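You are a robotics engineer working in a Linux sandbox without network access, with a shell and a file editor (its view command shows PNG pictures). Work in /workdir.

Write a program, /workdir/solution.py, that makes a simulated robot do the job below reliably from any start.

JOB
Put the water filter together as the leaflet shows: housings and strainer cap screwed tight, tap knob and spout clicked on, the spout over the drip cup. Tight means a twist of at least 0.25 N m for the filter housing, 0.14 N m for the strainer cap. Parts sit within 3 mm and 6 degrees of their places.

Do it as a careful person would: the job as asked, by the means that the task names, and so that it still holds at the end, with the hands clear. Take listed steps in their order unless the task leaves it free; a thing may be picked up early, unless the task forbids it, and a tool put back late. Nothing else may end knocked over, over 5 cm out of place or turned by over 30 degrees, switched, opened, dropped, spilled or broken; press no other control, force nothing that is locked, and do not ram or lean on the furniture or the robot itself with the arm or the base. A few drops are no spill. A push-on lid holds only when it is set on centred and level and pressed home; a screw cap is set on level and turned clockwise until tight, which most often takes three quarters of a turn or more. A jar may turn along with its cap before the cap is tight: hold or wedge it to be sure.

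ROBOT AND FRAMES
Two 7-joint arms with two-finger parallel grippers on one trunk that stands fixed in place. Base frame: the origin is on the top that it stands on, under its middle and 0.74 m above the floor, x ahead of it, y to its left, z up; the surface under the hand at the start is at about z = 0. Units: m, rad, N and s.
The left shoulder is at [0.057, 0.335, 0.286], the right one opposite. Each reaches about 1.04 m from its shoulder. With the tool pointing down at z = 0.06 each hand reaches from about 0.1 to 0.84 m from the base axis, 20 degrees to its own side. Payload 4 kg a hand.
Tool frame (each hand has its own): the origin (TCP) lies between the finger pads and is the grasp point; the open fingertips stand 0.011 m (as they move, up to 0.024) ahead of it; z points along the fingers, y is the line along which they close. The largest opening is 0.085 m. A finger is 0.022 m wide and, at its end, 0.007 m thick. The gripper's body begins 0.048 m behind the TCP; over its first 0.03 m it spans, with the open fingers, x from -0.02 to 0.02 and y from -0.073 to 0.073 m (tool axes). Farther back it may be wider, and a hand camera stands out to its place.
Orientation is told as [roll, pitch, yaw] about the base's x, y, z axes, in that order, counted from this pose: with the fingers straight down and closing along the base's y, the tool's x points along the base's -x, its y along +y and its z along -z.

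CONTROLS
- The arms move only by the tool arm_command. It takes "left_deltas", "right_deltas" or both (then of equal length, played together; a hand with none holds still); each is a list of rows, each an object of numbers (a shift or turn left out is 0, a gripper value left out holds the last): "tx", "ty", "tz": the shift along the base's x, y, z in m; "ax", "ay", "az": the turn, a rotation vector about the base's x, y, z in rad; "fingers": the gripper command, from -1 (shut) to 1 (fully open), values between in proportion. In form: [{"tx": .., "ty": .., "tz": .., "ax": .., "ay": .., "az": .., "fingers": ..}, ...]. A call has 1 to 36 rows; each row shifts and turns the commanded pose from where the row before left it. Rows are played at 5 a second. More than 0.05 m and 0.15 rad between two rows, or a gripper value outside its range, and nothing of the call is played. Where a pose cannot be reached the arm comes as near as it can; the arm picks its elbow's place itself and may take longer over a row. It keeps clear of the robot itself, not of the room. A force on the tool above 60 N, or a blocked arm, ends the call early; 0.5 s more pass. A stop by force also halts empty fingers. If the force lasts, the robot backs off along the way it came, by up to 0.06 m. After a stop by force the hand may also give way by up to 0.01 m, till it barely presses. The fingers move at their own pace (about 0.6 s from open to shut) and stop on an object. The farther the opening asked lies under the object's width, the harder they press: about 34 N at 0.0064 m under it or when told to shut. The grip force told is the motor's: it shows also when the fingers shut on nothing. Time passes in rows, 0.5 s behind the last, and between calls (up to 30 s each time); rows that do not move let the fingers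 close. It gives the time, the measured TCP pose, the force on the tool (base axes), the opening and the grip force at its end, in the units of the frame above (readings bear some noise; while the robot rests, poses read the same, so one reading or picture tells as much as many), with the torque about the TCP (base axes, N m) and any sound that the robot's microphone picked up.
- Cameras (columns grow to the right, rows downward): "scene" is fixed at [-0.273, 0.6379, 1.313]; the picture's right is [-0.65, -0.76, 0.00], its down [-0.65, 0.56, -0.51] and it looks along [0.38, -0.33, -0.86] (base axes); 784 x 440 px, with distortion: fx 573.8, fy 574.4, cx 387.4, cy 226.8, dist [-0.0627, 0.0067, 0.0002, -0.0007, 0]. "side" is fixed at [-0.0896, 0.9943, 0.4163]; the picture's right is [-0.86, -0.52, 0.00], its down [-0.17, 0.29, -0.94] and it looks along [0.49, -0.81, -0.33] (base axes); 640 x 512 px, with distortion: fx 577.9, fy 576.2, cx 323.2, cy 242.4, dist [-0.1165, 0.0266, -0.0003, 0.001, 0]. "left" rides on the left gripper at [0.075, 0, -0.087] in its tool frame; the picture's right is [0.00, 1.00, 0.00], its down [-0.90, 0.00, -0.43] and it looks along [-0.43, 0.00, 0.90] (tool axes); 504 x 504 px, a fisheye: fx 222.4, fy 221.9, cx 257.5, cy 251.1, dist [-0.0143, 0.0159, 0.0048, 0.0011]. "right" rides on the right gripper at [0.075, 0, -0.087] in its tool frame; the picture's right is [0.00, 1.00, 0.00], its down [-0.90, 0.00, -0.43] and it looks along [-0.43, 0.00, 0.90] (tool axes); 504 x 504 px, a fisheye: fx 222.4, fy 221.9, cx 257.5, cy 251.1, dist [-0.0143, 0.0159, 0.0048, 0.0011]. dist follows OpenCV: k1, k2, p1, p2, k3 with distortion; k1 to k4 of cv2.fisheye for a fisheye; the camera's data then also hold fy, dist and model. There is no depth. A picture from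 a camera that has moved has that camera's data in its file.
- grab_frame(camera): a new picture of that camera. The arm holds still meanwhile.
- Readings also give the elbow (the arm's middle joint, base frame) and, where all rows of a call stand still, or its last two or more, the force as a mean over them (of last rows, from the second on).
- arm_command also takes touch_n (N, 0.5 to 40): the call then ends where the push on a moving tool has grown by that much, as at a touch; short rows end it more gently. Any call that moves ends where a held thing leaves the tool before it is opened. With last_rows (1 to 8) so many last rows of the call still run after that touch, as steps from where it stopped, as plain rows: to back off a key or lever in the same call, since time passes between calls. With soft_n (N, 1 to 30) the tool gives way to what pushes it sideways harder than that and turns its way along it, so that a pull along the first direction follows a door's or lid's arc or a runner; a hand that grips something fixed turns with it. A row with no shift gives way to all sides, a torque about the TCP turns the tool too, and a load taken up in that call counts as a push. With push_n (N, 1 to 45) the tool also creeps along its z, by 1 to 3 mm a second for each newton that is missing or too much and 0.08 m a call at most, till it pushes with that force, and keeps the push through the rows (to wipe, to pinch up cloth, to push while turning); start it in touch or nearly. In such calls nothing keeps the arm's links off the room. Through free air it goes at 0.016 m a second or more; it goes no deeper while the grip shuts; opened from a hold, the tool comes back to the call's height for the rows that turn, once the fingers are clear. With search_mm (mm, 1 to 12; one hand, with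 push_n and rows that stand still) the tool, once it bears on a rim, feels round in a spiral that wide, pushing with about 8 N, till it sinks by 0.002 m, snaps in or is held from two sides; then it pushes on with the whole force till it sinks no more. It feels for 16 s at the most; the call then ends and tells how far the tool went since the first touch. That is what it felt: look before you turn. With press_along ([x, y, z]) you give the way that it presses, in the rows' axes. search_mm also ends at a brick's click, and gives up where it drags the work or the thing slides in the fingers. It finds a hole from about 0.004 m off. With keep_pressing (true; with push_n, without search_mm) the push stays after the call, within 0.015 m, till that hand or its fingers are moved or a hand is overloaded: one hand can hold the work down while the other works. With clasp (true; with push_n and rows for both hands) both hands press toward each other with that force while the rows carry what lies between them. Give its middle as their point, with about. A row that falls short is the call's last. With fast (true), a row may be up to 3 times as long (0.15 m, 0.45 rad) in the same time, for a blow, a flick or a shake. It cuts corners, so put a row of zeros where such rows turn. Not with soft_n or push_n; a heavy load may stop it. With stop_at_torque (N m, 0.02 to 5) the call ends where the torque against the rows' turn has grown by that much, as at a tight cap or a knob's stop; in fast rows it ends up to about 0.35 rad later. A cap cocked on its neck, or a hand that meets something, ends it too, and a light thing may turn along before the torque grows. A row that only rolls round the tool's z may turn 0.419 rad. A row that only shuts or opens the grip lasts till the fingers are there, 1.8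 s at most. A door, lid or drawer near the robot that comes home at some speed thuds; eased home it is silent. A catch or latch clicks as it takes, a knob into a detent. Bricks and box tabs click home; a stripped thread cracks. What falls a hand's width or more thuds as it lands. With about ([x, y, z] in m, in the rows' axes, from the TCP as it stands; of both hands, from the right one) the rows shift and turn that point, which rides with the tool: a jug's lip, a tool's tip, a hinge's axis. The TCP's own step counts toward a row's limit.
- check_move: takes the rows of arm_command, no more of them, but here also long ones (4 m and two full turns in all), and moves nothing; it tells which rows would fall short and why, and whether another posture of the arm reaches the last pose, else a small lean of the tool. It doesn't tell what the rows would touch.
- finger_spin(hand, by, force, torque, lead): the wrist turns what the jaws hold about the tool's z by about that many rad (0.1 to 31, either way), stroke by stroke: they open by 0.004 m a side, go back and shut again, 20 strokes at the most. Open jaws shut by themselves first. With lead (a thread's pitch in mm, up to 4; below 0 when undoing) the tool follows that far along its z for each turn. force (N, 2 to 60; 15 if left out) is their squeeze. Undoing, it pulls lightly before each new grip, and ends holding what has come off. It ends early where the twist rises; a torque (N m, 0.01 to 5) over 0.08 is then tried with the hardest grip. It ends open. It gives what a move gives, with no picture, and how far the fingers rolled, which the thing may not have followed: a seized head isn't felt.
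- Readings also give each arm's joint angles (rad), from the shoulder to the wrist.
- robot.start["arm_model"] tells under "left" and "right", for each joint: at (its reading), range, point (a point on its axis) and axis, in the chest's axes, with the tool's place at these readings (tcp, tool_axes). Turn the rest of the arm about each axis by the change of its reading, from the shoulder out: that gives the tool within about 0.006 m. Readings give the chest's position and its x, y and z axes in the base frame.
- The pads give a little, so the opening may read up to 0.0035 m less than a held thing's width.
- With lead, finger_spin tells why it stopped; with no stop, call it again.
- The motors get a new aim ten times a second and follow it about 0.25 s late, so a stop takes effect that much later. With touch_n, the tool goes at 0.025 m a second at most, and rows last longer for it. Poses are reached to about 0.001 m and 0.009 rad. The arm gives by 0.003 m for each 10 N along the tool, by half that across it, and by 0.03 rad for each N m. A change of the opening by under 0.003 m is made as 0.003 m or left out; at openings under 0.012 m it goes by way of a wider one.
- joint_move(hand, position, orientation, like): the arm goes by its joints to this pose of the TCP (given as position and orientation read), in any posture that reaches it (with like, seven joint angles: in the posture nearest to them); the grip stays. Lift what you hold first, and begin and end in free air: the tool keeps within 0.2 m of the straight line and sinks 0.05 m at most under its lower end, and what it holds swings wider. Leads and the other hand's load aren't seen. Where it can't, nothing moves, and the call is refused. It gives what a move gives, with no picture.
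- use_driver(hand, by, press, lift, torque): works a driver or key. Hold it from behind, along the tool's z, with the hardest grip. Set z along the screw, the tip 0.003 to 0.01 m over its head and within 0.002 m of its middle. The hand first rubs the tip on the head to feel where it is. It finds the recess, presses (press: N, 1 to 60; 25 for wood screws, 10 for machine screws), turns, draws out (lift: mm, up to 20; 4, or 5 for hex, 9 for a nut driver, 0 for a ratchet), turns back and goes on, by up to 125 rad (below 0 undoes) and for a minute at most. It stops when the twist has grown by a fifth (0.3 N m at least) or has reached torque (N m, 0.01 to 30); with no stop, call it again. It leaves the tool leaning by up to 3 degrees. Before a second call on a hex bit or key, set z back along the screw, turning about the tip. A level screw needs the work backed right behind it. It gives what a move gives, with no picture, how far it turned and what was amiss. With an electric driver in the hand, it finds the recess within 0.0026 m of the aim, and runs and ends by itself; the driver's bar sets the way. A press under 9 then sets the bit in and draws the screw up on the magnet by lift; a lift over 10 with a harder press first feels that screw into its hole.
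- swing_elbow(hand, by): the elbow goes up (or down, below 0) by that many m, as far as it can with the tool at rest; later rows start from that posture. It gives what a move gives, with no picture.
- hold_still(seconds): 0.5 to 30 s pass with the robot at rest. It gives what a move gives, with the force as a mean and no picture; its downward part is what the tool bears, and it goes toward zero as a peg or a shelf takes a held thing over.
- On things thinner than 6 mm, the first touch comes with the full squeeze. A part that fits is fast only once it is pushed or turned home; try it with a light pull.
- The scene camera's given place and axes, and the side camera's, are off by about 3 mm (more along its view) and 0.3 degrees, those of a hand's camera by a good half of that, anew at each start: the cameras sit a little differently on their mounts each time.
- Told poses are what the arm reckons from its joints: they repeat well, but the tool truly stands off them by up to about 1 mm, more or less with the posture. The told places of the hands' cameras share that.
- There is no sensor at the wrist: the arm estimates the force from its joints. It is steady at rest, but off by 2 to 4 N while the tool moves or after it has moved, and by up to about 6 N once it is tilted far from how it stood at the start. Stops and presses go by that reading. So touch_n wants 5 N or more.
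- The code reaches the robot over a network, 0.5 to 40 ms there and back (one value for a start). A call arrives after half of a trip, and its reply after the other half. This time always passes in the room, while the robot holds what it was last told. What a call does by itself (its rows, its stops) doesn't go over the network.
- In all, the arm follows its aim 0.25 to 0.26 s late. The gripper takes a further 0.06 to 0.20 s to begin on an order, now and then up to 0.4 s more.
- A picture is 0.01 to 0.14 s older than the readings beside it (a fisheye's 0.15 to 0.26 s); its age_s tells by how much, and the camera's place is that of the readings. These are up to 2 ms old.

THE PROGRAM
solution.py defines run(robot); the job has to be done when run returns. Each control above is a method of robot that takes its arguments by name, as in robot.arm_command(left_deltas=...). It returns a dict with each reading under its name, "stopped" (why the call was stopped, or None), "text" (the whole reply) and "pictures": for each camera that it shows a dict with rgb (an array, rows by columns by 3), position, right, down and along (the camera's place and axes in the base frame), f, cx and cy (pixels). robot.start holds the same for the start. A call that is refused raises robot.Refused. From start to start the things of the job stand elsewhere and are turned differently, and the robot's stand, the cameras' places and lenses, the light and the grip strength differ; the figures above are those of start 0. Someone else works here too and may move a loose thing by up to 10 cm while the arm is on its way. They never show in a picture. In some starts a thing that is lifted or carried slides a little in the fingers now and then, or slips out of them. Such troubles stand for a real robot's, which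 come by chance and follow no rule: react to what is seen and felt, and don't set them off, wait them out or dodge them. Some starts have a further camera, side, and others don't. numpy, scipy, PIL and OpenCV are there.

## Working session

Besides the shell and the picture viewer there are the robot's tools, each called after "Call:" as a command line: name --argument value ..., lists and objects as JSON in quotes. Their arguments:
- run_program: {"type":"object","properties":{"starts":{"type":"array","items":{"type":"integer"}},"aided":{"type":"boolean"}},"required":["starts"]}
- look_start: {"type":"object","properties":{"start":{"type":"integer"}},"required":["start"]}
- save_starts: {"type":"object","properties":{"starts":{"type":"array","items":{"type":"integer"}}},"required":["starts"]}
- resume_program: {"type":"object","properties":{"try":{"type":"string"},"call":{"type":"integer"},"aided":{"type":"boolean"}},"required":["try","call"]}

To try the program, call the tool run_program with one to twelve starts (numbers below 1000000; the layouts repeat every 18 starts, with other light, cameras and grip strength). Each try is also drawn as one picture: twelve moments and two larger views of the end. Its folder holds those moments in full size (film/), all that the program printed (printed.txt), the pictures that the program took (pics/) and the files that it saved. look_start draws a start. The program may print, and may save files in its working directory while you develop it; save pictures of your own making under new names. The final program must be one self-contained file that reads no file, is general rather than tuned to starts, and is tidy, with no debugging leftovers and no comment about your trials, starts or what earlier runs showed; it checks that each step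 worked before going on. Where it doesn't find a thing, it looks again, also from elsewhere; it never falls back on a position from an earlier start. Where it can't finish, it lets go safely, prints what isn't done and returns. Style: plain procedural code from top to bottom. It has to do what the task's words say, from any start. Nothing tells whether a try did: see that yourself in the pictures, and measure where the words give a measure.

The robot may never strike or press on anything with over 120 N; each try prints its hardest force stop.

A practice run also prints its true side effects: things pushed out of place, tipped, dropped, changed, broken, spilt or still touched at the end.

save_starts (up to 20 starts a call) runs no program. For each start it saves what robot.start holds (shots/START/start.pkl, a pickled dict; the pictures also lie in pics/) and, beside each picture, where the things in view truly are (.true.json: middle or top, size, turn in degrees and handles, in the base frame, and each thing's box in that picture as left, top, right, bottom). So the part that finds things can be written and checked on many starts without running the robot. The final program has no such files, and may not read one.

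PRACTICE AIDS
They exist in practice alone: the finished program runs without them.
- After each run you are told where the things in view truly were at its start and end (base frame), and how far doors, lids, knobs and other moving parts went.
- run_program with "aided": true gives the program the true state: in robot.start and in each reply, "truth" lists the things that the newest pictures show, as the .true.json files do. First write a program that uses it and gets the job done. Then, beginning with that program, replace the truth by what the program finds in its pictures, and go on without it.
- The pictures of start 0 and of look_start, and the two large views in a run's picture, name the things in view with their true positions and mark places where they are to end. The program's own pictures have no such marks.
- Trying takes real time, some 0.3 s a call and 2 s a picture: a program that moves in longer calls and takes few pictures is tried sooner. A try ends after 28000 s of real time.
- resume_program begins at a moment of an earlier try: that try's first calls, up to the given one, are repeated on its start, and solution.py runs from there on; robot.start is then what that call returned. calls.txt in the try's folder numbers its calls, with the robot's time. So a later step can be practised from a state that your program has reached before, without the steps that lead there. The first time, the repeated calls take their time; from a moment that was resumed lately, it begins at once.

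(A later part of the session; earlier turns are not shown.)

```bash
cd /workdir && cat src/c_vision.py src/d_find.py
```

```text
# ---------------------------------------------------------------- pictures

def eye(view):
    """The camera's pose, corrected for how it sits on its mount."""
    return view['told'] @ W['mount'][view['hand']]


def project(view, points):
    T = eye(view)
    x, y, z = np.moveaxis((points - T[:3, 3]) @ T[:3, :3], -1, 0)
    off = np.hypot(x, y) + 1e-9
    angle = np.minimum(np.arctan2(off, z), 1.5)
    scale = angle * np.polyval(view['lens'], angle ** 2) / off
    return np.stack([x * scale, y * scale], -1) * view['focus'] + view['middle']


def make_view(picture, hand, readings):
    """A picture with its camera's data, and with a fourth layer that is 0 where it shows the robot."""
    axes = Rotation.from_matrix(np.c_[picture['right'], picture['down'], picture['along']]).as_matrix()
    view = dict(hand=hand, told=pose(picture['position'], axes), lens=np.r_[picture['dist'][::-1], 1],
                focus=np.array([picture['f'], picture['fy']]), middle=np.array([picture['cx'], picture['cy']]) - .5)
    clear = np.zeros(picture['rgb'].shape[:2], np.uint8)
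    cv2.circle(clear, view['middle'].astype(int), int(.475 * len(clear)), 1, -1)
    around = unit(np.array([d for d in itertools.product((-1, 0, 1), repeat=3) if any(d)]))
    for arm in HANDS:
        width = max(readings[arm + '_gripper_width'], 0)
        balls = np.vstack([finger_balls(width), hand_balls(width)])
        balls = balls[balls[:, 2] > (-.09 if arm == hand else -1)]
        for centre, radius in zip(*robot_balls(arm, np.array(readings[arm + '_joint angles']), balls)):
            blot(clear, view, centre + (radius + .001) * around)
    for T, half in TRUNK:
        for z in np.linspace(-1, 1, 12):
            section = around * np.r_[half[[0, -2]], 0] + (0, 0, z * half[-1])
            blot(clear, view, carry(T, np.vstack([section, section + (0, 0, half[-1] / 6 * (z < 1))])))
    view['image'] = np.dstack([picture['rgb'], 255 * cv2.erode(clear, np.ones((3, 3)))])
    return view


def blot(mask, view, points):
    """Clears the part of the mask that a small convex body covers."""
    T = eye(view)
    if (unit(points - T[:3, 3]) @ T[:3, 2]).max() > .3:
        cv2.fillConvexPoly(mask, cv2.convexHull(project(view, points).round().astype(np.int32)), 0)


def pixels(view, where):
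    """The colours at these places in a picture, kept above 0, and how far they are clear of the robot."""
    values = cv2.remap(view['image'], where[..., 0], where[..., 1], cv2.INTER_LINEAR).astype(np.float32)
    return values[..., :3] + 10, values[..., 3] / 255


def sample(view, points):
    return pixels(view, project(view, points).astype(np.float32))


def guise(kind, T, camera):
    """The outline that suits this view: on a map, from the side, or with the strainer's hoops too close to tell apart."""
    sight, lying = camera - T[:3, 3], abs(T[2, 2]) < .75
    name = 'side' if lying or (kind == 'spout' and T[2, 3] > .1 and unit(sight)[2] < .8) else 'outline'
    if kind == 'strainer':
        spacing = np.linalg.norm(np.cross(sight, T[:3, 2])) / (sight @ sight)
        name = 'mapped' if sight[2] > 9 and not lying else 'blurred' if spacing < 2 or sight @ sight > .35 ** 2 else name
    return KINDS[kind].get(name, KINDS[kind]['outline'])


def silhouette(kind, T, camera):
    """The edges of a thing as seen from there: their places, outward directions and colours."""
    rows = reframe(guise(kind, T, camera), T)
    back = unit(camera - rows[:, :3])
    facing = (rows[:, 6:9] * back).sum(1)
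    shown = (rows[:, 15] > 0) | ((facing > 0) != ((rows[:, 9:12] * back).sum(1) > 0))
    out = np.cross(rows[:, 3:6], back) * np.where((facing > 0) | (rows[:, 15] > 0), 1, -1)[:, None]
    shown &= np.linalg.norm(out, axis=1) > .3
    out = unit(out[shown])
    return rows[shown, :3] + out * rows[shown, 15:], out, rows[shown, 12:15]


def fall(thing, change, colour):
    """How much a change in the picture looks like leaving this colour.

    On chrome, and on a housing, which may be darker than a sunlit table, any change counts a little.
    """
    amount = (change * colour).sum(-1)
    return np.maximum(amount, 2 * np.abs(change[..., 2])) if thing['kind'] in ('spout', 'housing') else amount


def against(colours, ground):
    """Repaints chrome seen from close by, whose streaks would pass for edges, by how much it differs from the ground."""
    change = np.log(colours / ground)
    level = change.mean(-1, keepdims=True)
    difference = np.hypot(level / .4, np.linalg.norm(change - level, axis=-1, keepdims=True) / .1)
    return np.exp(-.2 * np.tanh(difference) * Y)


def unhidden(points, camera, solids):
    line_of_sight = points[:, None] + np.geomspace(.006, .3, 22)[:, None] * unit(camera - points)[:, None]
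    return (gap(line_of_sight, solids, .002) > .001).all(1)


def edges(thing, view, reach, others):
    """Looks across the thing's outline, reach pixels each way, for the edge in the picture.

    Gives for each point in plain sight its place, its outward direction, the size of a pixel there,
    how many pixels farther out the edge lies and how clear that edge is.
    """
    camera = eye(view)[:3, 3]
    points, out, colour = silhouette(thing['kind'], thing['pose'], camera)
    distance = np.linalg.norm(camera - points, axis=1)
    own = [(thing['pose'] @ T, half) for T, half in KINDS[thing['kind']].get('opaque', ())]
    keep = unhidden(points, camera, others) & unhidden(points + .022 * unit(camera - points), camera, own) & (distance < .7)
    if not keep.any():
        return np.zeros((0, 3)), np.zeros((0, 3)), *np.zeros((3, 0))
    points, out, colour, pixel = points[keep], out[keep], colour[keep], np.maximum(distance[keep], .14) / view['focus'][0]
    steps, stride = np.arange(-reach - 2, reach + 2.1, .5), (out * pixel[:, None])[:, None]
    across, clear = sample(view, points[:, None] + steps[:, None] * stride)
    if thing['kind'] == 'spout' and distance.min() < .28:
        across = against(across, sample(view, points[:, None] + 8.5 * stride)[0])
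    drop = fall(thing, np.log(across[:, :-6] / across[:, 6:]), colour[:, None])
    change = across[:, 1:-5] - across[:, 5:-1] + across[:, 2:-4] - across[:, 4:-2]
    steps = steps[3:-3]
    level = (across[:, 1:-7] + across[:, 7:-1]) / 2
    before, top, after = [fall(thing, part / level, colour[:, None]) for part in (change[:, :-2], change[:, 1:-1], change[:, 2:])]
    merit = (top >= np.maximum(before, after)) * np.minimum(top, 1.6) * (1 - .4 * (steps[1:-1] / reach) ** 2)
    i, at = np.arange(len(points)), merit.argmax(1)
    offset = steps[at + 1] + .25 * np.clip((after - before) / np.maximum(2 * top - before - after, 1e-6), -1, 1)[i, at]
    clarity = np.clip(drop[i, at + 1], 0, 1) * (merit[i, at] > 0) * clear[i, at + 1] * clear[i, at + 7]
    keep = clear[:, len(steps) // 2 - 1:len(steps) // 2 + 8].min(1) > .99
    return points[keep], out[keep], pixel[keep], offset[keep], clarity[keep]


def normal_equations(thing, view, reach, others, centre):
    """Least-squares terms for a shift of the thing and a turn about the centre.

    Wild points count little, and so does an offset that all edges share, since blur can cause that.
    """
    points, out, pixel, offset, clarity = edges(thing, view, reach, others)
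    J = np.hstack([out, np.cross(points - centre, out)]) / pixel[:, None]
    weight = clarity ** 2 / (1 + (offset / (.35 * reach)) ** 2)
    weighted = J.T * weight - np.outer(weight @ J, weight) / (weight.sum() + 10)
    return weighted @ J, weighted @ offset


def fit(thing, views, spread, others=(), reaches=(5, 4, 3, 2, 2), frame=None):
    """Moves the thing onto its outline in the pictures, and gives how well it then matches (0 to 1).

    spread tells how far it may be off: shifts along and turns about the axes of frame.
    """
    frame = pose(thing['pose'][:3, 3]) if frame is None else frame
    centre, axes = frame[:3, 3], np.kron(np.eye(2), frame[:3, :3])
    stiffness = axes @ np.diag(1 / np.square(spread)) @ axes.T
    moved = np.zeros(6)
    for reach in reaches:
        terms = [normal_equations(thing, view, reach, others, centre) for view in views]
        step = np.linalg.solve(stiffness + sum(t[0] for t in terms), sum(t[1] for t in terms) - stiffness @ moved)
        thing['pose'] = pose(centre + step[:3], turn(step[3:])) @ shifted(thing['pose'], -centre)
        centre, moved = centre + step[:3], moved + step
    return match(thing, views, others)


def match(thing, views, others=()):
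    """The share of the thing's outline that the pictures bear out; what is hardly seen gets little."""
    found = seen = 0
    for view in views:
        _, _, pixel, offset, clarity = edges(thing, view, 2, others)
        weight = np.minimum(1, .0015 / pixel) ** 2
        found += (weight * clarity * np.exp(-(offset / 1.8) ** 2)).sum()
        seen += weight.sum()
    return found / (seen + 6)


def in_sight(thing, view, others):
    """The share of the thing's outline that this picture could show."""
    return len(edges(thing, view, 2, others)[0]) / (len(silhouette(thing['kind'], thing['pose'], eye(view)[:3, 3])[0]) + 1)


def right_way_round(thing, views, others):
    """Above 0 if the pictures show the part's hollow end, which is dark in its middle, at the end where it should be."""
    spec, T, total = KINDS[thing['kind']], thing['pose'], 0
    mouth, hole, least = spec['mouth']
    radii = np.array([.4 * hole, .6 * hole + .4 * spec['radius']])
    for view, end in itertools.product(views, (1, -1)):
        face = carry(T, radii[:, None, None] * (spin(Z, circle(12)) @ X) + end * spec['half'] * Z)
        camera = eye(view)[:3, 3]
        colours, clear = sample(view, face)
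        shown = (clear.min(0) > .99) & unhidden(face[1], camera, others)
        if end * T[:3, 2] @ unit(camera - face[0, 0]) > (.7 if thing['kind'] == 'housing' else .35) and shown.sum() > 6:
            inner, outer = np.median(colours[:, shown, 2], axis=1)
            total += end * mouth * np.clip(np.log(outer / inner) / least - 1, -1, 1)
    return total


def calibrate(thing, spread, views, others):
    """Finds how the hand cameras sit on their mounts, from views of one thing from many sides."""
    stiffness = np.diag(1 / np.square(np.r_[spread, np.tile((.001, .001, .002, .002, .002, .002), 2)]))
    moved = np.zeros(18)
    for hand, at in zip(HANDS, (6, 12)):
        moved[at:at + 6] = np.r_[W['mount'][hand][:3, 3], turn_between(np.eye(3), W['mount'][hand][:3, :3])]
    for reach in (4, 3, 2, 2, 2):
        A, b = stiffness.copy(), -stiffness @ moved
        centre = thing['pose'][:3, 3]
        for view in views:
            H, g = normal_equations(thing, view, reach, others, centre)
            R, lever = eye(view)[:3, :3], centre - eye(view)[:3, 3]
            J, at = np.eye(6, 18), 6 + 6 * HANDS.index(view['hand'])
            J[:, at:at + 6] = -np.block([[R, np.cross(R.T, lever).T], [np.zeros((3, 3)), R]])
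            A, b = A + J.T @ H @ J, b + J.T @ g
        step = np.linalg.solve(A, b)
        moved += step
        thing['pose'] = pose(centre + step[:3], turn(step[3:6]) @ thing['pose'][:3, :3])
        for hand in {view['hand'] for view in views}:
            at = 6 + 6 * HANDS.index(hand)
            W['mount'][hand] = pose(moved[at:at + 3], turn(moved[at + 3:at + 6]))


# ---------------------------------------------------------------- finding things

# How far a thing may be off, along and about x, y and z, as it stands, lies or leans on something.
STANDING, LYING, ASKEW = (.02, .02, .0002, .0005, .0005, .3), (.02, .02, .001, .015, .015, .3), (.02, .02, .005, .15, .15, .3)


def top_view(scan, height, cell):
    """The scanned area as seen from straight above, sharp for what lies at this height."""
    key = round(height / .006), cell
    if key not in scan['maps']:
        low, high = scan['area']
        cells = np.ceil((high - low) / cell / 6).astype(int)
        x, y = np.meshgrid(*[low[i] + (np.arange(cells[i]) * 6 + 2.5) * cell for i in (0, 1)], indexing='ij')
        points = np.stack([x, y, np.full_like(x, key[0] * .006)], -1)
        size = tuple(6 * cells[::-1])
        total, weights = 0, 1e-9
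        for view in scan['views']:
            camera = eye(view)[:3, 3]
            sight = points[:, :, None] + np.linspace(.04, .7, 8)[:, None] * (camera - points)[:, :, None]
            weight = (gap(sight, scan['screens'], .002) > 0).all(-1) * unit(camera - points)[..., 2] ** 5
            where = cv2.resize(project(view, points).astype(np.float32), size)
            flat, clear = pixels(view, where)
            weight = cv2.resize(weight.astype(np.float32), size) * clear * cv2.blur(clear, (9, 9)) ** 4
            if weight.max() > 0:
                usual = np.median(flat[::4, ::4][weight[::4, ::4] >= .2 * weight[::4, ::4].max()], 0)
                total, weights = total + np.log(flat / usual) * weight[..., None], weights + weight[..., None]
        scan['maps'][key] = cv2.GaussianBlur(total / weights, (0, 0), .6)
    return scan['maps'][key]


def ridges(flat):
    """How much each place stands out as a thin streak, as a chrome tube does on any ground."""
    disc = cv2.getStructuringElement(cv2.MORPH_ELLIPSE, (7, 7))
    return np.minimum(np.maximum(*[cv2.morphologyEx(flat @ np.float32(colour), cv2.MORPH_TOPHAT, disc) for colour in (PALE, (2, -4, 2))]), .5)


def candidates(kind, stances, scan, cell, count, taken=()):
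    """The most likely poses of a thing in the scanned area; stances are its poses at x = y = 0."""
    shape = np.array(top_view(scan, 0, cell).shape[:2])
    best, which, levels = np.full(shape, -9, np.float32), np.zeros(shape, int), {}
    border = int(.36 / cell)
    places = np.dstack([*(scan['area'][0][:, None, None] + cell * np.indices(shape)), np.zeros(shape)])
    unknown = gap(places + .013 * Z, solids_of(W['things'], SEARCH_ORDER) + TRUNK, .01) > .006
    for n, stance in enumerate(stances):
        points, out, colours = silhouette(kind, stance, np.array([.001, .002, 50]))
        chosen = np.linspace(0, len(points) - 1, min(len(points), 60)).astype(int)
        total = np.zeros(shape, np.float32)
        for point, way, colour in zip(points[chosen], out[chosen], colours[chosen]):
            key = round(point[2] / .006), tuple(colour)
            if key not in levels:
                flat = top_view(scan, point[2], cell)
                level = ridges(flat) * unknown if kind == 'spout' else flat @ colour.astype(np.float32)
                levels[key] = np.pad(level, border, 'edge')
            (a, b), (c, d) = [border + np.round(point[:2] / cell + by * way[:2]).astype(int) for by in (-.8, 1.6)]
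            drop = levels[key][a:a + shape[0], b:b + shape[1]] - levels[key][c:c + shape[0], d:d + shape[1]]
            total += np.clip(drop, -.3, .8, out=drop)
        total /= len(chosen) + 1
        which[total > best] = n
        best = np.maximum(best, total)
    best[gap(places + stances[0][:3, 3] + .003 * Z, taken, .006) < .005] = -9
    found = []
    for _ in range(count):
        i, j = np.unravel_index(best.argmax(), shape)
        if best[i, j] > .08:
            found.append(shifted(stances[which[i, j]], places[i, j]))
        cv2.circle(best, (int(j), int(i)), 8, -9, -1)
    return found
def make_scan(views, low, high):
    return dict(views=views, area=np.array([low, high], float), maps={}, screens=solids_of(W['things'], ['leaflet']))


def things_of(kind):
    return [thing for thing in W['things'] if thing['kind'] == kind]


def covers(thing, p, margin=0.):
    """Whether a point lies over the base or a tray."""
    half = KINDS[thing['kind']]['solids'][0][1]
    return (np.abs((p - thing['pose'][:3, 3]) @ thing['pose'][:3, :2]) < half[:2] + margin).all()


def floor_under(p):
    return max([0] + [height for kind, height in (('tray', .004), ('base', DECK)) for t in things_of(kind) if covers(t, p)])


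def find_large(kind, scan, yaws, count=1):
    found = []
    for T in candidates(kind, pose(R=spin(Z, yaws)), scan, .005, count + 3):
        thing = dict(kind=kind, pose=T)
        thing['match'] = fit(thing, scan['views'], STANDING, scan['screens'], (8, 6, 5, 4, 3, 2))
        found.append(thing)
    kept = []
    for thing in sorted(found, key=lambda t: -t['match']):
        if thing['match'] > .25 and all(np.linalg.norm(thing['pose'][:3, 3] - t['pose'][:3, 3]) > .2 for t in kept):
            kept.append(thing)
    return kept[:count]


def find_table(scan):
    """The table's two corners: on each side, the first long straight edge on the way out from the robot."""
    flat = top_view(scan, 0, .005)
    grid = [scan['area'][0, axis] + .005 * np.arange(flat.shape[axis]) for axis in (0, 1)]
    inner = np.array([(-.03, -.5), (.62, .38)])
    corners = np.zeros((2, 2))
    for axis, other, share in ((0, 1, 65), (1, 0, 35)):
        band = np.moveaxis(flat, axis, 0)[:, (grid[other] > inner[0, other]) & (grid[other] < inner[1, other])]
        step, where = np.percentile(np.abs(band[2:] - band[:-2]).sum(-1), share, axis=1), grid[axis][1:-1]
        for side, beyond in enumerate((inner[0, axis] - where, where - inner[1, axis])):
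            strength = step * (beyond > 0)
            corners[side, axis] = where[np.argmin(np.where(strength > .4 * strength.max(), beyond, 9))]
    return corners


def stances_of(kind):
    """The ways a part can rest on a level surface at height 0, in groups that are searched together."""
    spec, yaws = KINDS[kind], spin(Z, circle(64))
    if kind == 'ring':
        return [pose((0, 0, .0105))[None], pose((0, 0, .0025))[None]]
    if kind == 'spout':
        return [pose(R=yaws @ spin(Y, -.035)), pose((0, 0, .011), np.vstack([yaws @ spin(X, way * 1.62) for way in (1, -1)]))]
    return [pose((0, 0, spec['half']))[None], pose((0, 0, spec['radius']), yaws[:32:2] @ spin(Y, np.pi / 2))]


def leaning_spouts():
    """The ways the spout can hang from the base with its bend on the table."""
    R = np.vstack([spin(Z, circle(40)) @ spin(X, way * 1.87) @ spin(Z, roll) for way in (1, -1) for roll in (-.45, 0, .45)])
    return raised(pose(R=R), .006 - (GOOSENECK @ R[:, 2].T).min(0))


def views_near(views, p):
    """The nearest few pictures in which the robot does not hide this place."""
    def remoteness(view):
        return np.linalg.norm(eye(view)[:3, 3] - p) + 1 - sample(view, p[None, None])[1][0, 0]
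    return sorted(views, key=remoteness)[:5]


def core(thing):
    """Points well inside the thing."""
    if thing['kind'] == 'ring':
        return carry(thing['pose'], spin(Z, circle(12)) @ X * .025)
    return np.vstack([carry(T, np.outer(np.linspace(-.8, .8, 5) * half[-1], Z)) for T, half in solids_of([thing])])


def middle(thing):
    return core(thing).mean(0)


def bottom(kind, T):
    """The height of a part's lowest point at this pose."""
    return min(S[2, 3] - abs(S[2, 2]) * half[1] - np.hypot(*S[2, :2]) * half[0] for S, half in solids_of([dict(kind=kind, pose=T)]))


def settle(thing, views, others, reaches=(4, 3, 2, 2)):
    """Fits a resting part to the pictures, trying also the ways of resting that look much like this one."""
    kind, T = thing['kind'], thing['pose']
    if kind != 'spout' and abs(T[2, 2]) < .5 and not thing.get('askew'):
        T = pose(T[:3, 3], turn(np.cross(T[:3, 2], unit(T[:3, 2] * (1, 1, 0)))) @ T[:3, :3])
    options = [dict(thing, pose=T)] + [dict(thing, pose=T @ FLIP)] * (kind == 'housing')
    if kind == 'spout' and T[2, 2] > .9 and len(views) == 1:
        options += [dict(thing, pose=T @ pose(R=R)) for R in spin(Z, (-.24, -.16, -.08, .08, .16, .24))]
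    if kind == 'strainer':
        options += [dict(kind=kind, pose=shifted(stance, (*T[:2, 3], floor_under(T[:3, 3]))), askew=False)
                    for group in stances_of(kind) for stance in group[::2]]
    for option in options:
        spread = ASKEW if option.get('askew') else STANDING if abs(option['pose'][2, 2]) > .9 else LYING
        if len(views) == 1:
            spread = np.minimum(spread, (1, 1, .001, .03, .03, 1))
        option['match'] = fit(option, views, spread, others, reaches, pose(middle(option)))
    best = max(options, key=lambda option: option['match'])
    if kind == 'housing':
        # Its two ends differ little, so what earlier pictures showed still counts for half.
        lead = thing.get('lead', 0) / 2 + options[0]['match'] - options[1]['match'] + .15 * right_way_round(options[0], views, others)
        best = dict(options[int(lead < 0)], lead=min(abs(lead), .2))
    elif 'mouth' in KINDS[kind] and right_way_round(best, views, others) < 0:
        best['pose'] = best['pose'] @ FLIP
        best['match'] = match(best, views, others)
    thing.update(best)


def try_askew(thing, views, others):
    """Lets the part leave its level rest, if the pictures clearly show it leaning on something or raised."""
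    if thing['kind'] == 'spout' and thing['pose'][2, 2] > .9:
        return
    free = dict(thing, askew=True)
    for reaches in ((7, 5, 4), (4, 3, 2, 2)):
        settle(free, views, others, reaches)
    tilt = np.arccos(min(1, abs(free['pose'][:3, 2] @ thing['pose'][:3, 2])))
    differs = thing['kind'] == 'spout' or tilt > .09 or abs(middle(free) - middle(thing))[2] > .004
    sunk = min(map(floor_under, core(free))) - bottom(free['kind'], free['pose'])
    free['match'] -= .04
    if free['match'] > thing['match'] and differs and sunk < (.006 if thing['kind'] == 'spout' and tilt > .09 else .002):
        thing.update(free)


def screens(without=None):
    """What can hide a thing from a camera."""
    return solids_of([thing for thing in W['things'] if thing is not without and thing['kind'] not in ('tray', 'rails')])


def stands_at(thing, seat):
    """Whether a part stands on this seat, however it is turned."""
    T = np.linalg.inv(W['base']['pose'] @ seat) @ thing['pose']
    return np.hypot(*T[:2, 3]) < .005 and abs(T[2, 3]) < .013 and abs(T[2, 2]) > .93


def light_in_neck(views):
    """For each picture that looks into the neck, how light it is there beside the deck: an empty neck is dark."""
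    ring, others = spin(Z, circle(8)) @ X, solids_of(W['things'], ['cap', 'housing', 'spout', 'leaflet'])
    points = carry(W['base']['pose'], np.array([(*NECK, .06) + .003 * ring, (*NECK, DECK) + .026 * ring]))
    shares = []
    for view in views:
        camera = eye(view)[:3, 3]
        colours, clear = sample(view, points)
        if unit(camera - points[0, 0])[2] > .8 and clear[0].min() > .99 and unhidden(points[0], camera, others).all():
            shares.append(np.median(colours[0, :, 1]) / np.median(colours[1, :, 1]))
    return shares


def within(thing, area):
    points = core(thing)
    return (np.abs(points[:, :2] - area.mean(0)) < np.ptp(area, axis=0) / 2).all() and points[:, 2].min() > 0


def has_room(thing):
    """Whether a part would be on its seat there, or clear of all that is known."""
    seated = any(stands_at(thing, seat) for kind, _, seat in STEPS if kind == thing['kind'])
    return ((seated or gap(core(thing), screens() + TRUNK).min() > .001)
            and all(apart(thing['pose'], known['pose']) > .015 for known in things_of(thing['kind'])))


def doubts(thing):
    """How often a part of this kind was thought to be here and did not turn out to be."""
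    return sum(gone['kind'] == thing['kind'] and apart(gone['pose'], thing['pose']) < .012 for gone in W['gone'])


def guesses_for(kind, scan, count):
    """Poses in which a part may be found, in rounds: on the table, on the base and, for the spout, between the two."""
    solids = screens() + TRUNK
    for floor in (.002, DECK):
        poses = [T for stances in stances_of(kind) for T in candidates(kind, raised(stances, floor), scan, .0025, count, solids)]
        poses = [raised(T, floor_under(T[:3, 3]) - floor) for T in poses if abs(floor_under(T[:3, 3]) - floor) < .01]
        poses = [T for T in poses if kind != 'ring' or T[2, 3] < floor + .006 or any(covers(t, T[:3, 3]) for t in things_of('tray'))]
        if floor == DECK:
            poses += [W['base']['pose'] @ seat for name, _, seat in STEPS if name == kind]
        if floor == DECK and kind == 'ring':
            poses += [T for name, _, seat in STEPS if name == kind for T in W['base']['pose'] @ seat @ HANGING]
        if floor < DECK and kind == 'spout':
            poses += [tray['pose'] @ pose(R=spin(Z, yaw)) @ SPOUT_ON_TRAY for tray in things_of('tray') for yaw in (0, np.pi)]
        yield poses
    if kind == 'spout':
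        yield candidates(kind, leaning_spouts(), scan, .0025, count, solids)


def find_parts(kind, scan, count, share):
    """Adds up to so many parts of one kind to the known things, if their match is this share of a sure one."""
    found = []
    for poses in guesses_for(kind, scan, 3 * count + 7) if count else ():
        fitted, others = [dict(kind=kind, pose=T) for T in poses], screens() + TRUNK
        for thing in fitted:
            settle(thing, views_near(scan['views'], middle(thing)), others)
        for rank, thing in enumerate(sorted(fitted, key=lambda t: -t['match'])):
            if rank < count + 2 or (kind == 'spout' and abs(thing['pose'][2, 2]) < .9):
                try_askew(thing, views_near(scan['views'], middle(thing)), others)
            thing['match'] -= .15 * max(0, doubts(thing) - (thing['match'] > KINDS[kind]['sure']))
        for thing in sorted(fitted, key=lambda t: -t['match']):
            likely = thing['match'] > share * KINDS[kind]['sure'] and within(thing, scan['area'])
            if len(found) < count and likely and has_room(thing):
                found.append(thing)
                W['things'].append(thing)
        if len(found) == count:
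            return found
    if kind == 'strainer' and count and min(light_in_neck(scan['views']), default=0) > .6:
        found = [dict(kind=kind, pose=W['base']['pose'] @ seat) for name, _, seat in STEPS if name == kind]
        W['things'] += found
    return found
```

```bash
cd /workdir && cat src/e_move.py src/g_plan.py
```

```text
# ---------------------------------------------------------------- moving

PARK = np.array([0, -.25, 0, 1, 0, 1.9, 0])
# Hands and loads travel at this height or above, well clear of any loose part.
HIGH = .15
# The last look at a part is taken from this far back along the fingers.
NEAR = .05


def call(control, **arguments):
    """Works one of the robot's controls, keeps its readings and tells whether it ran to its end."""
    W['now'] = getattr(W['robot'], control)(**arguments)
    W['clicked'] |= any(sound in str(W['now'].get('heard')) for sound in ('snap', 'click'))
    return not W['now']['stopped']


def other(hand):
    return HANDS[hand == 'left']


def joints(hand):
    return np.array(W['now'][hand + '_joint angles'])


def width(hand):
    return W['now'][hand + '_gripper_width']


def tool(hand):
    R = Rotation.from_euler('xyz', W['now'][hand + '_orientation']).as_matrix()
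    return pose(W['now'][hand + '_position'], R @ DOWN)


def play(hand, rows, **options):
    return all(call('arm_command', **{hand + '_deltas': rows[i:i + 36]}, **options) for i in range(0, len(rows), 36))


def fingers(opening):
    return [{'fingers': float(np.clip(2 * opening / OPEN - 1, -1, 1))}]


def rows_of(shift, twist, step):
    count = max(1, int(np.ceil(np.linalg.norm(shift) / step)), int(np.ceil(np.linalg.norm(twist) / .141)))
    return [dict(zip(('tx', 'ty', 'tz', 'ax', 'ay', 'az'), (np.r_[shift, twist] / count).tolist()))] * count


def line(hand, T, step=.03, told=None, **options):
    """Goes straight to the pose; told is the pose last commanded, for when a load has bent the arm away from it."""
    here = tool(hand) if told is None else told
    return play(hand, rows_of(T[:3, 3] - here[:3, 3], turn_between(here[:3, :3], T[:3, :3]), step), **options)


def feel(hand, T, step=.005, force=7, near=.002):
    """Goes straight toward the pose until something is touched, and gives how far it stays short."""
    left = apart(tool(hand), T)
    for _ in range(4):
        arrived = line(hand, T, step, touch_n=force)
        before, left = left, apart(tool(hand), T)
        if arrived or left < near or before - left < .001:
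            break
    return left


def arm_solids(hand, q):
    T, elbow = forward(hand, q)
    wrist = backed(T, WRIST)[:3, 3]
    return [rod(W['arm'][hand]['shoulder'], elbow, .065), rod(elbow, wrist, .06), rod(wrist, backed(T, -.025)[:3, 3], .1)]


def walls():
    """The walls to the right of the table and ahead of it."""
    (_, right), (front, _) = W['table']
    return [box((0, right - .505, 0), (2, .5, 2)), box((front + .512, 0, 0), (.5, 2, 2))]


def room(without=None):
    """All that stands still: the trunk, the things, the walls, the table and whatever may lie beyond its left edge."""
    things = [thing for thing in W['things'] if thing is not without]
    arches = [(thing['pose'] @ ARCH[0], ARCH[1]) for thing in things if thing['kind'] == 'spout' and thing['pose'][2, 2] > .9]
    return (TRUNK + solids_of(things) + arches + walls()
            + [box((0, 0, -.5), (2, 2, .5)), box((0, W['table'][1, 1] + .53, 0), (2, .5, .1))])


def clearance(hand, q, balls, solids):
    centres, radii = robot_balls(hand, q, balls)
    return gap(centres, solids, .085) - radii


def load(hand):
    return next((thing for thing in W['things'] if 'held' in thing and hand == W['hand']), None)


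def load_balls(hand):
    """Balls, in the tool frame, that cover the part in this hand."""
    held = [dict(load(hand), pose=load(hand)['held'])] if load(hand) else []
    return [np.c_[carry(T, np.outer(np.linspace(-1, 1, 6) * max(half[1] - half[0] / 2, 0), Z)), [half[0]] * 6]
            for T, half in solids_of(held)]


def effort_of(hand, way):
    """How long a way through these joint angles takes; a load is better not carried higher than need be."""
    return (np.abs(np.diff(way, axis=0)).max(1) + .3).sum() + (6 * forward(hand, way)[0][:, 2, 3].max() if load(hand) else 0)


def route(hand, goal):
    """The quickest clear way to these joint angles, as a list of joint angles, or None."""
    start, shoulder = joints(hand), W['arm'][hand]['shoulder']
    balls = np.vstack([finger_balls(max(width(hand), 0)), hand_balls(max(width(hand), 0)), *load_balls(hand)])
    tallest = .115 if things_of('leaflet') else .28
    solids = room(load(hand)) + arm_solids(other(hand), joints(other(hand))) + [box((0, 0, 0), (2, 2, tallest))]
    ends = np.array([start, goal])
    end_poses, end_room = forward(hand, ends)[0], clearance(hand, ends, balls, solids).min(1)
    stops = []
    for q, T in zip(ends, end_poses):
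        out = (backed(T, WRIST)[:3, 3] - shoulder) * (1, 1, 0)
        lifts = [up * Z + pull * (.42 * unit(out) - out) for up, pull in ((.07, 0), (.16, 0), (.12, .6), (.26, 1))]
        above, slack = inverse(hand, shifted(np.array([T] * len(lifts)), np.array(lifts)))
        above[:, 6] = q[6]
        stops.append([None, *above[slack > .03]])
    hubs = [None] + [np.r_[pan, lean, 0, bend, 0, np.pi - lean - bend, (start[6] + goal[6]) / 2]
                     for pan in (start[0], (start[0] + goal[0]) / 2, goal[0], 0) for lean, bend in ((.2, 1.8), (.2, 1.5), (-.1, 1.5))]
    ways = [[q for q in (start, a, hub, b, goal) if q is not None] for a, hub, b in itertools.product(stops[0], hubs, stops[1])]
    known, best, least = {}, None, .012
    for way in sorted(ways, key=lambda way: effort_of(hand, np.array(way))):
        lack = 0
        for a, b in zip(way, way[1:]):
            key = a.tobytes(), b.tobytes()
            if key not in known and lack < least:
                q = np.linspace(a, b, 4 + int(np.abs(b - a)[:6].max() / .04 + abs(b - a)[6] / .15))
                wanted = (end_room - .3 * np.abs(end_room) + .2 * apart(forward(hand, q)[0][:, None], end_poses)).min(1)
                known[key] = (np.minimum(wanted, .02) - clearance(hand, q, balls, solids).min(1)).max()
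            lack = max(lack, known.get(key, 0))
        if lack <= 0:
            return way[1:]
        if lack < least:
            best, least = way[1:], lack
    return best


def swing(hand, goal, halvings=3):
    """Goes by the joints, in pieces so short that the tool neither sinks nor strays on them and the robot accepts them."""
    q = np.linspace(joints(hand), goal, 9)
    path = forward(hand, q)[0]
    places = path[:, :3, 3]
    if places[::8, 2].min() - places[:, 2].min() < .03 and np.linalg.norm(places[4] - places[::8].mean(0)) < .12:
        try:
            return call('joint_move', hand=hand, position=places[-1].tolist(), like=goal.tolist(),
                        orientation=Rotation.from_matrix(path[-1, :3, :3] @ DOWN).as_euler('xyz').tolist())
        except W['robot'].Refused:
            if not halvings:
                raise
            halvings -= 1
    return swing(hand, q[4], halvings) and swing(hand, goal, halvings)


def travel_by_joints(hand, goal):
    if np.abs(goal - joints(hand)).max() < .08 and apart(forward(hand, goal)[0], tool(hand)) < .002:
        return True
    for _ in range(2):
        way = route(hand, goal)
        try:
            return way is not None and all(swing(hand, q) for q in way)
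        except W['robot'].Refused:
            # A load close to the robot's body has to be drawn clear of it first.
            if tool(hand)[0, 3] > .3 or not line(hand, shifted(tool(hand), (.06, 0, .04))):
                break
    return False


def park(hand):
    return np.abs(joints(hand) - PARK).max() < .2 or travel_by_joints(hand, PARK)


def make_way(hand):
    """Parks the other arm, and this one before it if it is in the way of that."""
    return park(other(hand)) or (park(hand) and park(other(hand)))


def travel(hand, T):
    """Brings the tool to a pose high over the table, with the other arm out of the way."""
    goal, slack = inverse(hand, T)
    return slack > 0 and make_way(hand) and travel_by_joints(hand, goal)


def look(hand):
    call('hold_still', seconds=.5)
    return make_view(W['robot'].grab_frame(camera=hand)['pictures'][hand], hand, W['now'])


# ---------------------------------------------------------------- choosing grips

def grips_of(kind):
    """The ways to hold a part: tool poses in its frame, the width between the pads, and how poor each hold is."""
    spec, grips = KINDS[kind], []
    if kind == 'ring':
        for side, roll, pitch, depth in itertools.product((1, -1), np.arange(-3, 4) * .14, (0, .14, -.14), (.003, .0018)):
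            T = backed(pose((0, side * .0238, 0), spin(X, roll) @ spin(Y, pitch) @ DOWN), tip(.006) - depth)
            grips.append((T, .007, 2 * abs(roll) + 4 * abs(pitch) + 1.2 * (depth < .002)))
    else:
        balls = np.vstack([finger_balls(spec['opening']), hand_balls(spec['opening'])])
        tilts = np.radians([0] + [way * tilt for tilt in (10, 20, 30, 38, 46, 55, 72, 90) for way in (1, -1)])
        depths = (-.004, .001, .006) if spec['opening'] < .04 else (.005, .011)
        places = [(low, high, across, z) for low, high, across in spec['holds'] for z in np.arange(high - .003, low + .007, -.005)]
        for (low, high, across, place), tilt, depth in itertools.product(places, tilts, depths):
            # On the spout's neck the pads reach into the bend, which keeps it from turning between them.
            neck = kind == 'spout' and across < .015
            for yaw in circle(2 if neck else 4 if kind == 'spout' else 1):
                T = backed(pose((-.007 * neck, 0, place), spin(Z, yaw) @ spin(Y, tilt) @ DOWN), tip(across) - depth)
                x, _, z = carry(np.linalg.inv(T), np.outer(np.arange(low + .0005, high, .001), Z)).T
                contact = .001 * ((np.abs(x) < .0105) & (z < tip(across) - .0005)).sum()
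                if contact > .006 and (gap(carry(T, balls[:, :3]), spec['solids']) > balls[:, 3]).all():
                    grips.append((T, across, 2 * max(0, 1 - contact / .018) + .5 * (kind == 'spout') * (yaw < 3 or not neck)))
        if kind in ('housing', 'cap', 'knob', 'cup'):
            grips += [(FLIP @ T, across, poor) for T, across, poor in grips if -.9 < T[2, 2] < -.1]
    return [np.array(column) for column in zip(*grips)]


def unfitness(kind, grips):
    """How badly each grip serves for fitting the part.

    What clicks on needs a straight push, and a long part that the camera sees end on may swing unnoticed.
    """
    if kind in CLICKS:
        return 7 * (1 + grips[:, 2, 2])
    sight = np.arccos(np.abs(unit(carry(grips, [CAMERA])[:, 0])[:, 2]))
    return 8 * np.maximum(0, 1 - sight / .42) * (KINDS[kind]['half'] > .04)


def turns_of(kind, count=36):
    """The turns that leave a part looking the same."""
    turns = pose(R=spin(Z, circle(1 if kind == 'spout' else count)))
    return np.vstack([turns, FLIP @ turns]) if 'either_way' in KINDS[kind] else turns


def over(T):
    """The pose at the height of travel from which the tool comes to T: down first, then along its fingers."""
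    near = backed(T, NEAR)
    return raised(near, np.maximum(0, HIGH - backed(near, -.024)[..., 2, 3]))


def lift_of(kind, T):
    """How far a part at this pose is raised to come to the height of travel."""
    return max(.04, HIGH - bottom(kind, T))


def rate(hand, thing, tools, lift, opening=None, margin=1.):
    """How awkward it is to grip or let go of the part with the tool at each of these poses; inf where it cannot be done.

    margin scales the room that is asked for: plans get all of it, so that they survive small corrections.
    """
    spec, flat = KINDS[thing['kind']], tools.reshape(-1, 4, 4)
    shut = opening or (.006 if thing['kind'] == 'ring' else spec['holds'][0][2])
    opening = opening or spec['opening']
    pads = np.vstack([finger_balls(opening), finger_balls(shut)[:4], finger_balls(shut)[13:17]])
    balls = np.vstack([pads, hand_balls(opening)])
    solids = room(thing) + arm_solids(other(hand), PARK)
    index = np.flatnonzero(flat[:, 2, 2] < -.5)
    T = flat[index]
    path = np.array([T, backed(T, .02), backed(T, NEAR), over(T), raised(T, .3 * lift), raised(T, lift)])
    q, slack = inverse(hand, path)
    good = (slack.min(0) > .04 * margin) & (np.abs(q - q[0])[..., 4:].max((0, 2)) < 1)
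    tight = np.ones((2, len(T)))
    for step in q:
        room_left = clearance(hand, step[good], balls, solids)
        tight[:, good] = np.minimum(tight[:, good], [room_left[:, :len(pads)].min(1), room_left[:, len(pads):].min(1)])
        good &= (tight[0] > .0015 * margin - .0012 * (thing['kind'] == 'ring')) & (tight[1] > .004 * margin)
    cost = .8 * np.arccos(np.clip(-T[:, 2, 2], -1, 1)) + .06 * np.abs(q[0, :, 6])
    for weight, amount, enough in ((1.2, tight[0], .006), (1.5, tight[1], .02), (1, slack.min(0), .3), (.7, np.abs(q[..., 5]).min(0), .45)):
        cost += weight * np.maximum(0, 1 - amount / enough)
    for failed_hand, failed in W['failed']:
        cost += 2 * ((failed_hand == hand) & (apart(T, failed) < .03) & ((T[:, :3, :3] * failed[:3, :3]).sum((1, 2)) > 2.8))
    costs = np.full(len(flat), np.inf)
    costs[index[good]] = cost[good]
    return costs.reshape(tools.shape[:-2])


def rate_site(hand, thing, T, grips, margin=1.):
    """For each grip, the cost and the tool's pose at the best turn of the part, when it is at T."""
    tools = (T @ turns_of(thing['kind']))[None] @ grips[:, None]
    costs = rate(hand, thing, tools, lift_of(thing['kind'], T), margin=margin)
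    return costs.min(1), tools[np.arange(len(grips)), costs.argmin(1)]


def on_base(seat):
    """A pose on the base, which is taken to stand level."""
    T = W['base']['pose']
    return pose((T @ seat)[:3, 3], spin(Z, np.arctan2(T[1, 0], T[0, 0])) @ seat[:3, :3])


def free_spots(thing, lying, count):
    """Poses in which a part can be put down on its way: on the bare table, or for an upright spout loosely in its socket."""
    spec = KINDS[thing['kind']]
    if thing['kind'] == 'spout' and not lying:
        spots = [on_base(pose((*SPOUT_SOCKET, .0375), spin(Z, yaw))) for yaw in circle(12)]
        others = solids_of([t for t in W['things'] if t is not thing and t is not W['base']])
        return [T for T in spots if gap(core(dict(thing, pose=T)), others).min() > .02]
    x, y = np.meshgrid(np.arange(.12, W['table'][1, 0] - .1, .02), np.arange(W['table'][0, 1] + .15, W['table'][1, 1] - .07, .02))
    places = np.stack([x, y, np.full_like(x, .005)], -1).reshape(-1, 3)
    solids = TRUNK + solids_of([t for t in W['things'] if t is not thing])
    reach = np.abs([np.linalg.norm((places - W['arm'][hand]['shoulder'])[:, :2], axis=1) - .46 for hand in HANDS])
    merit = gap(places, solids, .08) - (.2 * np.maximum(0, reach - .18) + .02 * reach).sum(0)
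    stances = [pose(spec['half'] * Z)] if not lying else pose(spec['radius'] * Z, spin(Z, circle(6)) @ spin(Y, np.pi / 2))
    if thing['kind'] == 'spout':
        stances = stances_of('spout')[1][::8] @ pose((.02, 0, -.07))
    spots = []
    for _ in range(count):
        place = places[merit.argmax()] * (1, 1, 0)
        merit[np.linalg.norm(places - place, axis=1) < .1] = -9
        spots += [shifted(stance, place) for stance in stances]
    return [T for T in spots if gap(core(dict(thing, pose=T)) * (1, 1, 0) + .005 * Z, solids).min() > spec['radius'] + .02]


def can_shift(thing, way, solids):
    """Whether a part can go this way from where it rests without running into anything."""
    room_left = gap(core(thing) + np.linspace(0, 1, 9)[:, None, None] * way, solids).min(1)
    return room_left.min() > min(room_left[0], KINDS[thing['kind']]['radius']) - .004


def plan_move(thing, goal):
    """The cost, hand, tool pose and width for picking a part up, and the spot to put it down on first, if it needs one."""
    kind = thing['kind']
    grips, widths, poor = grips_of(kind)
    poor = np.array([poor + .25 * (hand != W['hand']) for hand in HANDS])

    def rated(T):
        return [np.array(column) for column in zip(*[rate_site(hand, thing, T, grips) for hand in HANDS])]

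    picks, tools = rated(thing['pose'])
    if not np.isfinite(picks.min()) or not can_shift(thing, .12 * Z, screens(thing)):
        return None
    ends = rated(raised(goal, LET_GO.get(kind, 0)))[0] + unfitness(kind, grips)
    spots, first = [None], np.zeros(ends.shape, int)
    for lying in (False, True)[:1 + (kind != 'ring')]:
        if (poor + picks + ends).min() < 3.5 + 2.5 * lying:
            break
        for spot in free_spots(thing, lying, 3 if lying else 5):
            there = rated(spot)[0]
            by_spot = there + (poor + there + ends).min() + .5
            first[by_spot < ends], ends = len(spots), np.minimum(ends, by_spot)
            spots.append(spot)
    cost = poor + picks + ends
    best = np.unravel_index(cost.argmin(), cost.shape)
    return (cost[best], HANDS[best[0]], tools[best], widths[best[1]], spots[first[best]]) if np.isfinite(cost[best]) else None


def nudges(thing):
    """The ways to push or roll a part: where the fingertips start, their stroke, how far the part goes, and whether it rolls."""
    spec, T = KINDS[thing['kind']], thing['pose']
    centre, radius, axis = T[:3, 3], spec['radius'], unit(T[:3, 2] * (1, 1, 0))
    ways, behind, low = spin(Z, circle(12)) @ X, radius, bottom(thing['kind'], T) + min(.006, spec['half'])
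    if thing['kind'] == 'spout':
        centre = centre + .037 * T[:3, 2]
    elif abs(T[2, 2]) < .7:
        ways, behind = (axis, -axis), spec['half']
        for way, count in itertools.product(np.outer((.7, -.7), radius * np.cross(Z, axis)), (1, 2)):
            yield centre + (radius + .003) * Z - (count - 1) * way, 2 * count * way, count * way, True
    for way, length in itertools.product(ways, (.02, .04)):
        yield np.r_[centre[:2], low] - (behind + .015) * way, (length + .006) * way, length * way, False


def plan_nudge(thing):
    """The hand, its pose, its stroke and whether that rolls the part, to bring it to where fingers fit around it; or None."""
    leans = [np.eye(3)] + [turn(lean * axis) for lean in (.3, .55, .8) for axis in spin(Z, circle(12)) @ X]
    tips = backed(pose(R=np.vstack([lean @ spin(Z, circle(24)) @ DOWN for lean in leans])), tip(0))
    tips = raised(tips, -carry(tips, finger_balls(0)[:, :3])[..., 2].min(1))
    grips, options = grips_of(thing['kind'])[0], []
    for start, stroke, way, rolling in nudges(thing):
        moved, tools = dict(thing, pose=shifted(thing['pose'], way)), shifted(tips, start)
        if within(moved, W['table']) and can_shift(thing, way, room(thing)):
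            gripping = min(rate_site(hand, thing, moved['pose'], grips)[0].min() for hand in HANDS)
            for hand in HANDS:
                # A copy is rated at the start, so that the part itself counts as being in the way there.
                cost = np.max([rate(hand, part, shifted(tools, share * stroke), .04, .001)
                               for part, share in ((dict(thing), 0), (thing, .5), (thing, 1))], 0)
                cost += min(gripping, 9) - 20 * gap(core(moved), screens(thing) + TRUNK + walls()).min()
                options.append((cost.min(), hand, tools[cost.argmin()], stroke, rolling))
    cost, *plan = min(options, key=lambda option: option[0], default=[np.inf])
    return plan if np.isfinite(cost) else None


def plan_twist(thing, grip, opening, strokes, across):
    """The hand, first tool pose and length of stroke for turning clockwise over a part on the base, or None.

    The hand leans only where it cannot reach upright. Its fingers should open along across, unless that is zero.
    """
    for leans in ([0], [.2, -.2], [.4, -.4]):
        options = []
        for hand, lean in itertools.product(HANDS, leans):
            tools = thing['pose'] @ pose(R=spin(Z, -circle(72))) @ raised(grip @ pose(R=spin(Y, lean)), .009 * abs(lean))
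            cost = rate(hand, thing, tools, .04, opening) + 10 * np.abs(tools[:, :3, 0] @ across)
            for stroke in strokes:
                worst = np.max([np.roll(cost, -i) for i in range(stroke // 5 + 1)], 0)
                options.append((worst.min() + 200 / stroke + .5 * (hand != W['hand']), hand, tools[worst.argmin()], np.radians(stroke)))
        cost, *plan = min(options, key=lambda option: option[0])
        if np.isfinite(cost):
            return plan
    return None
```

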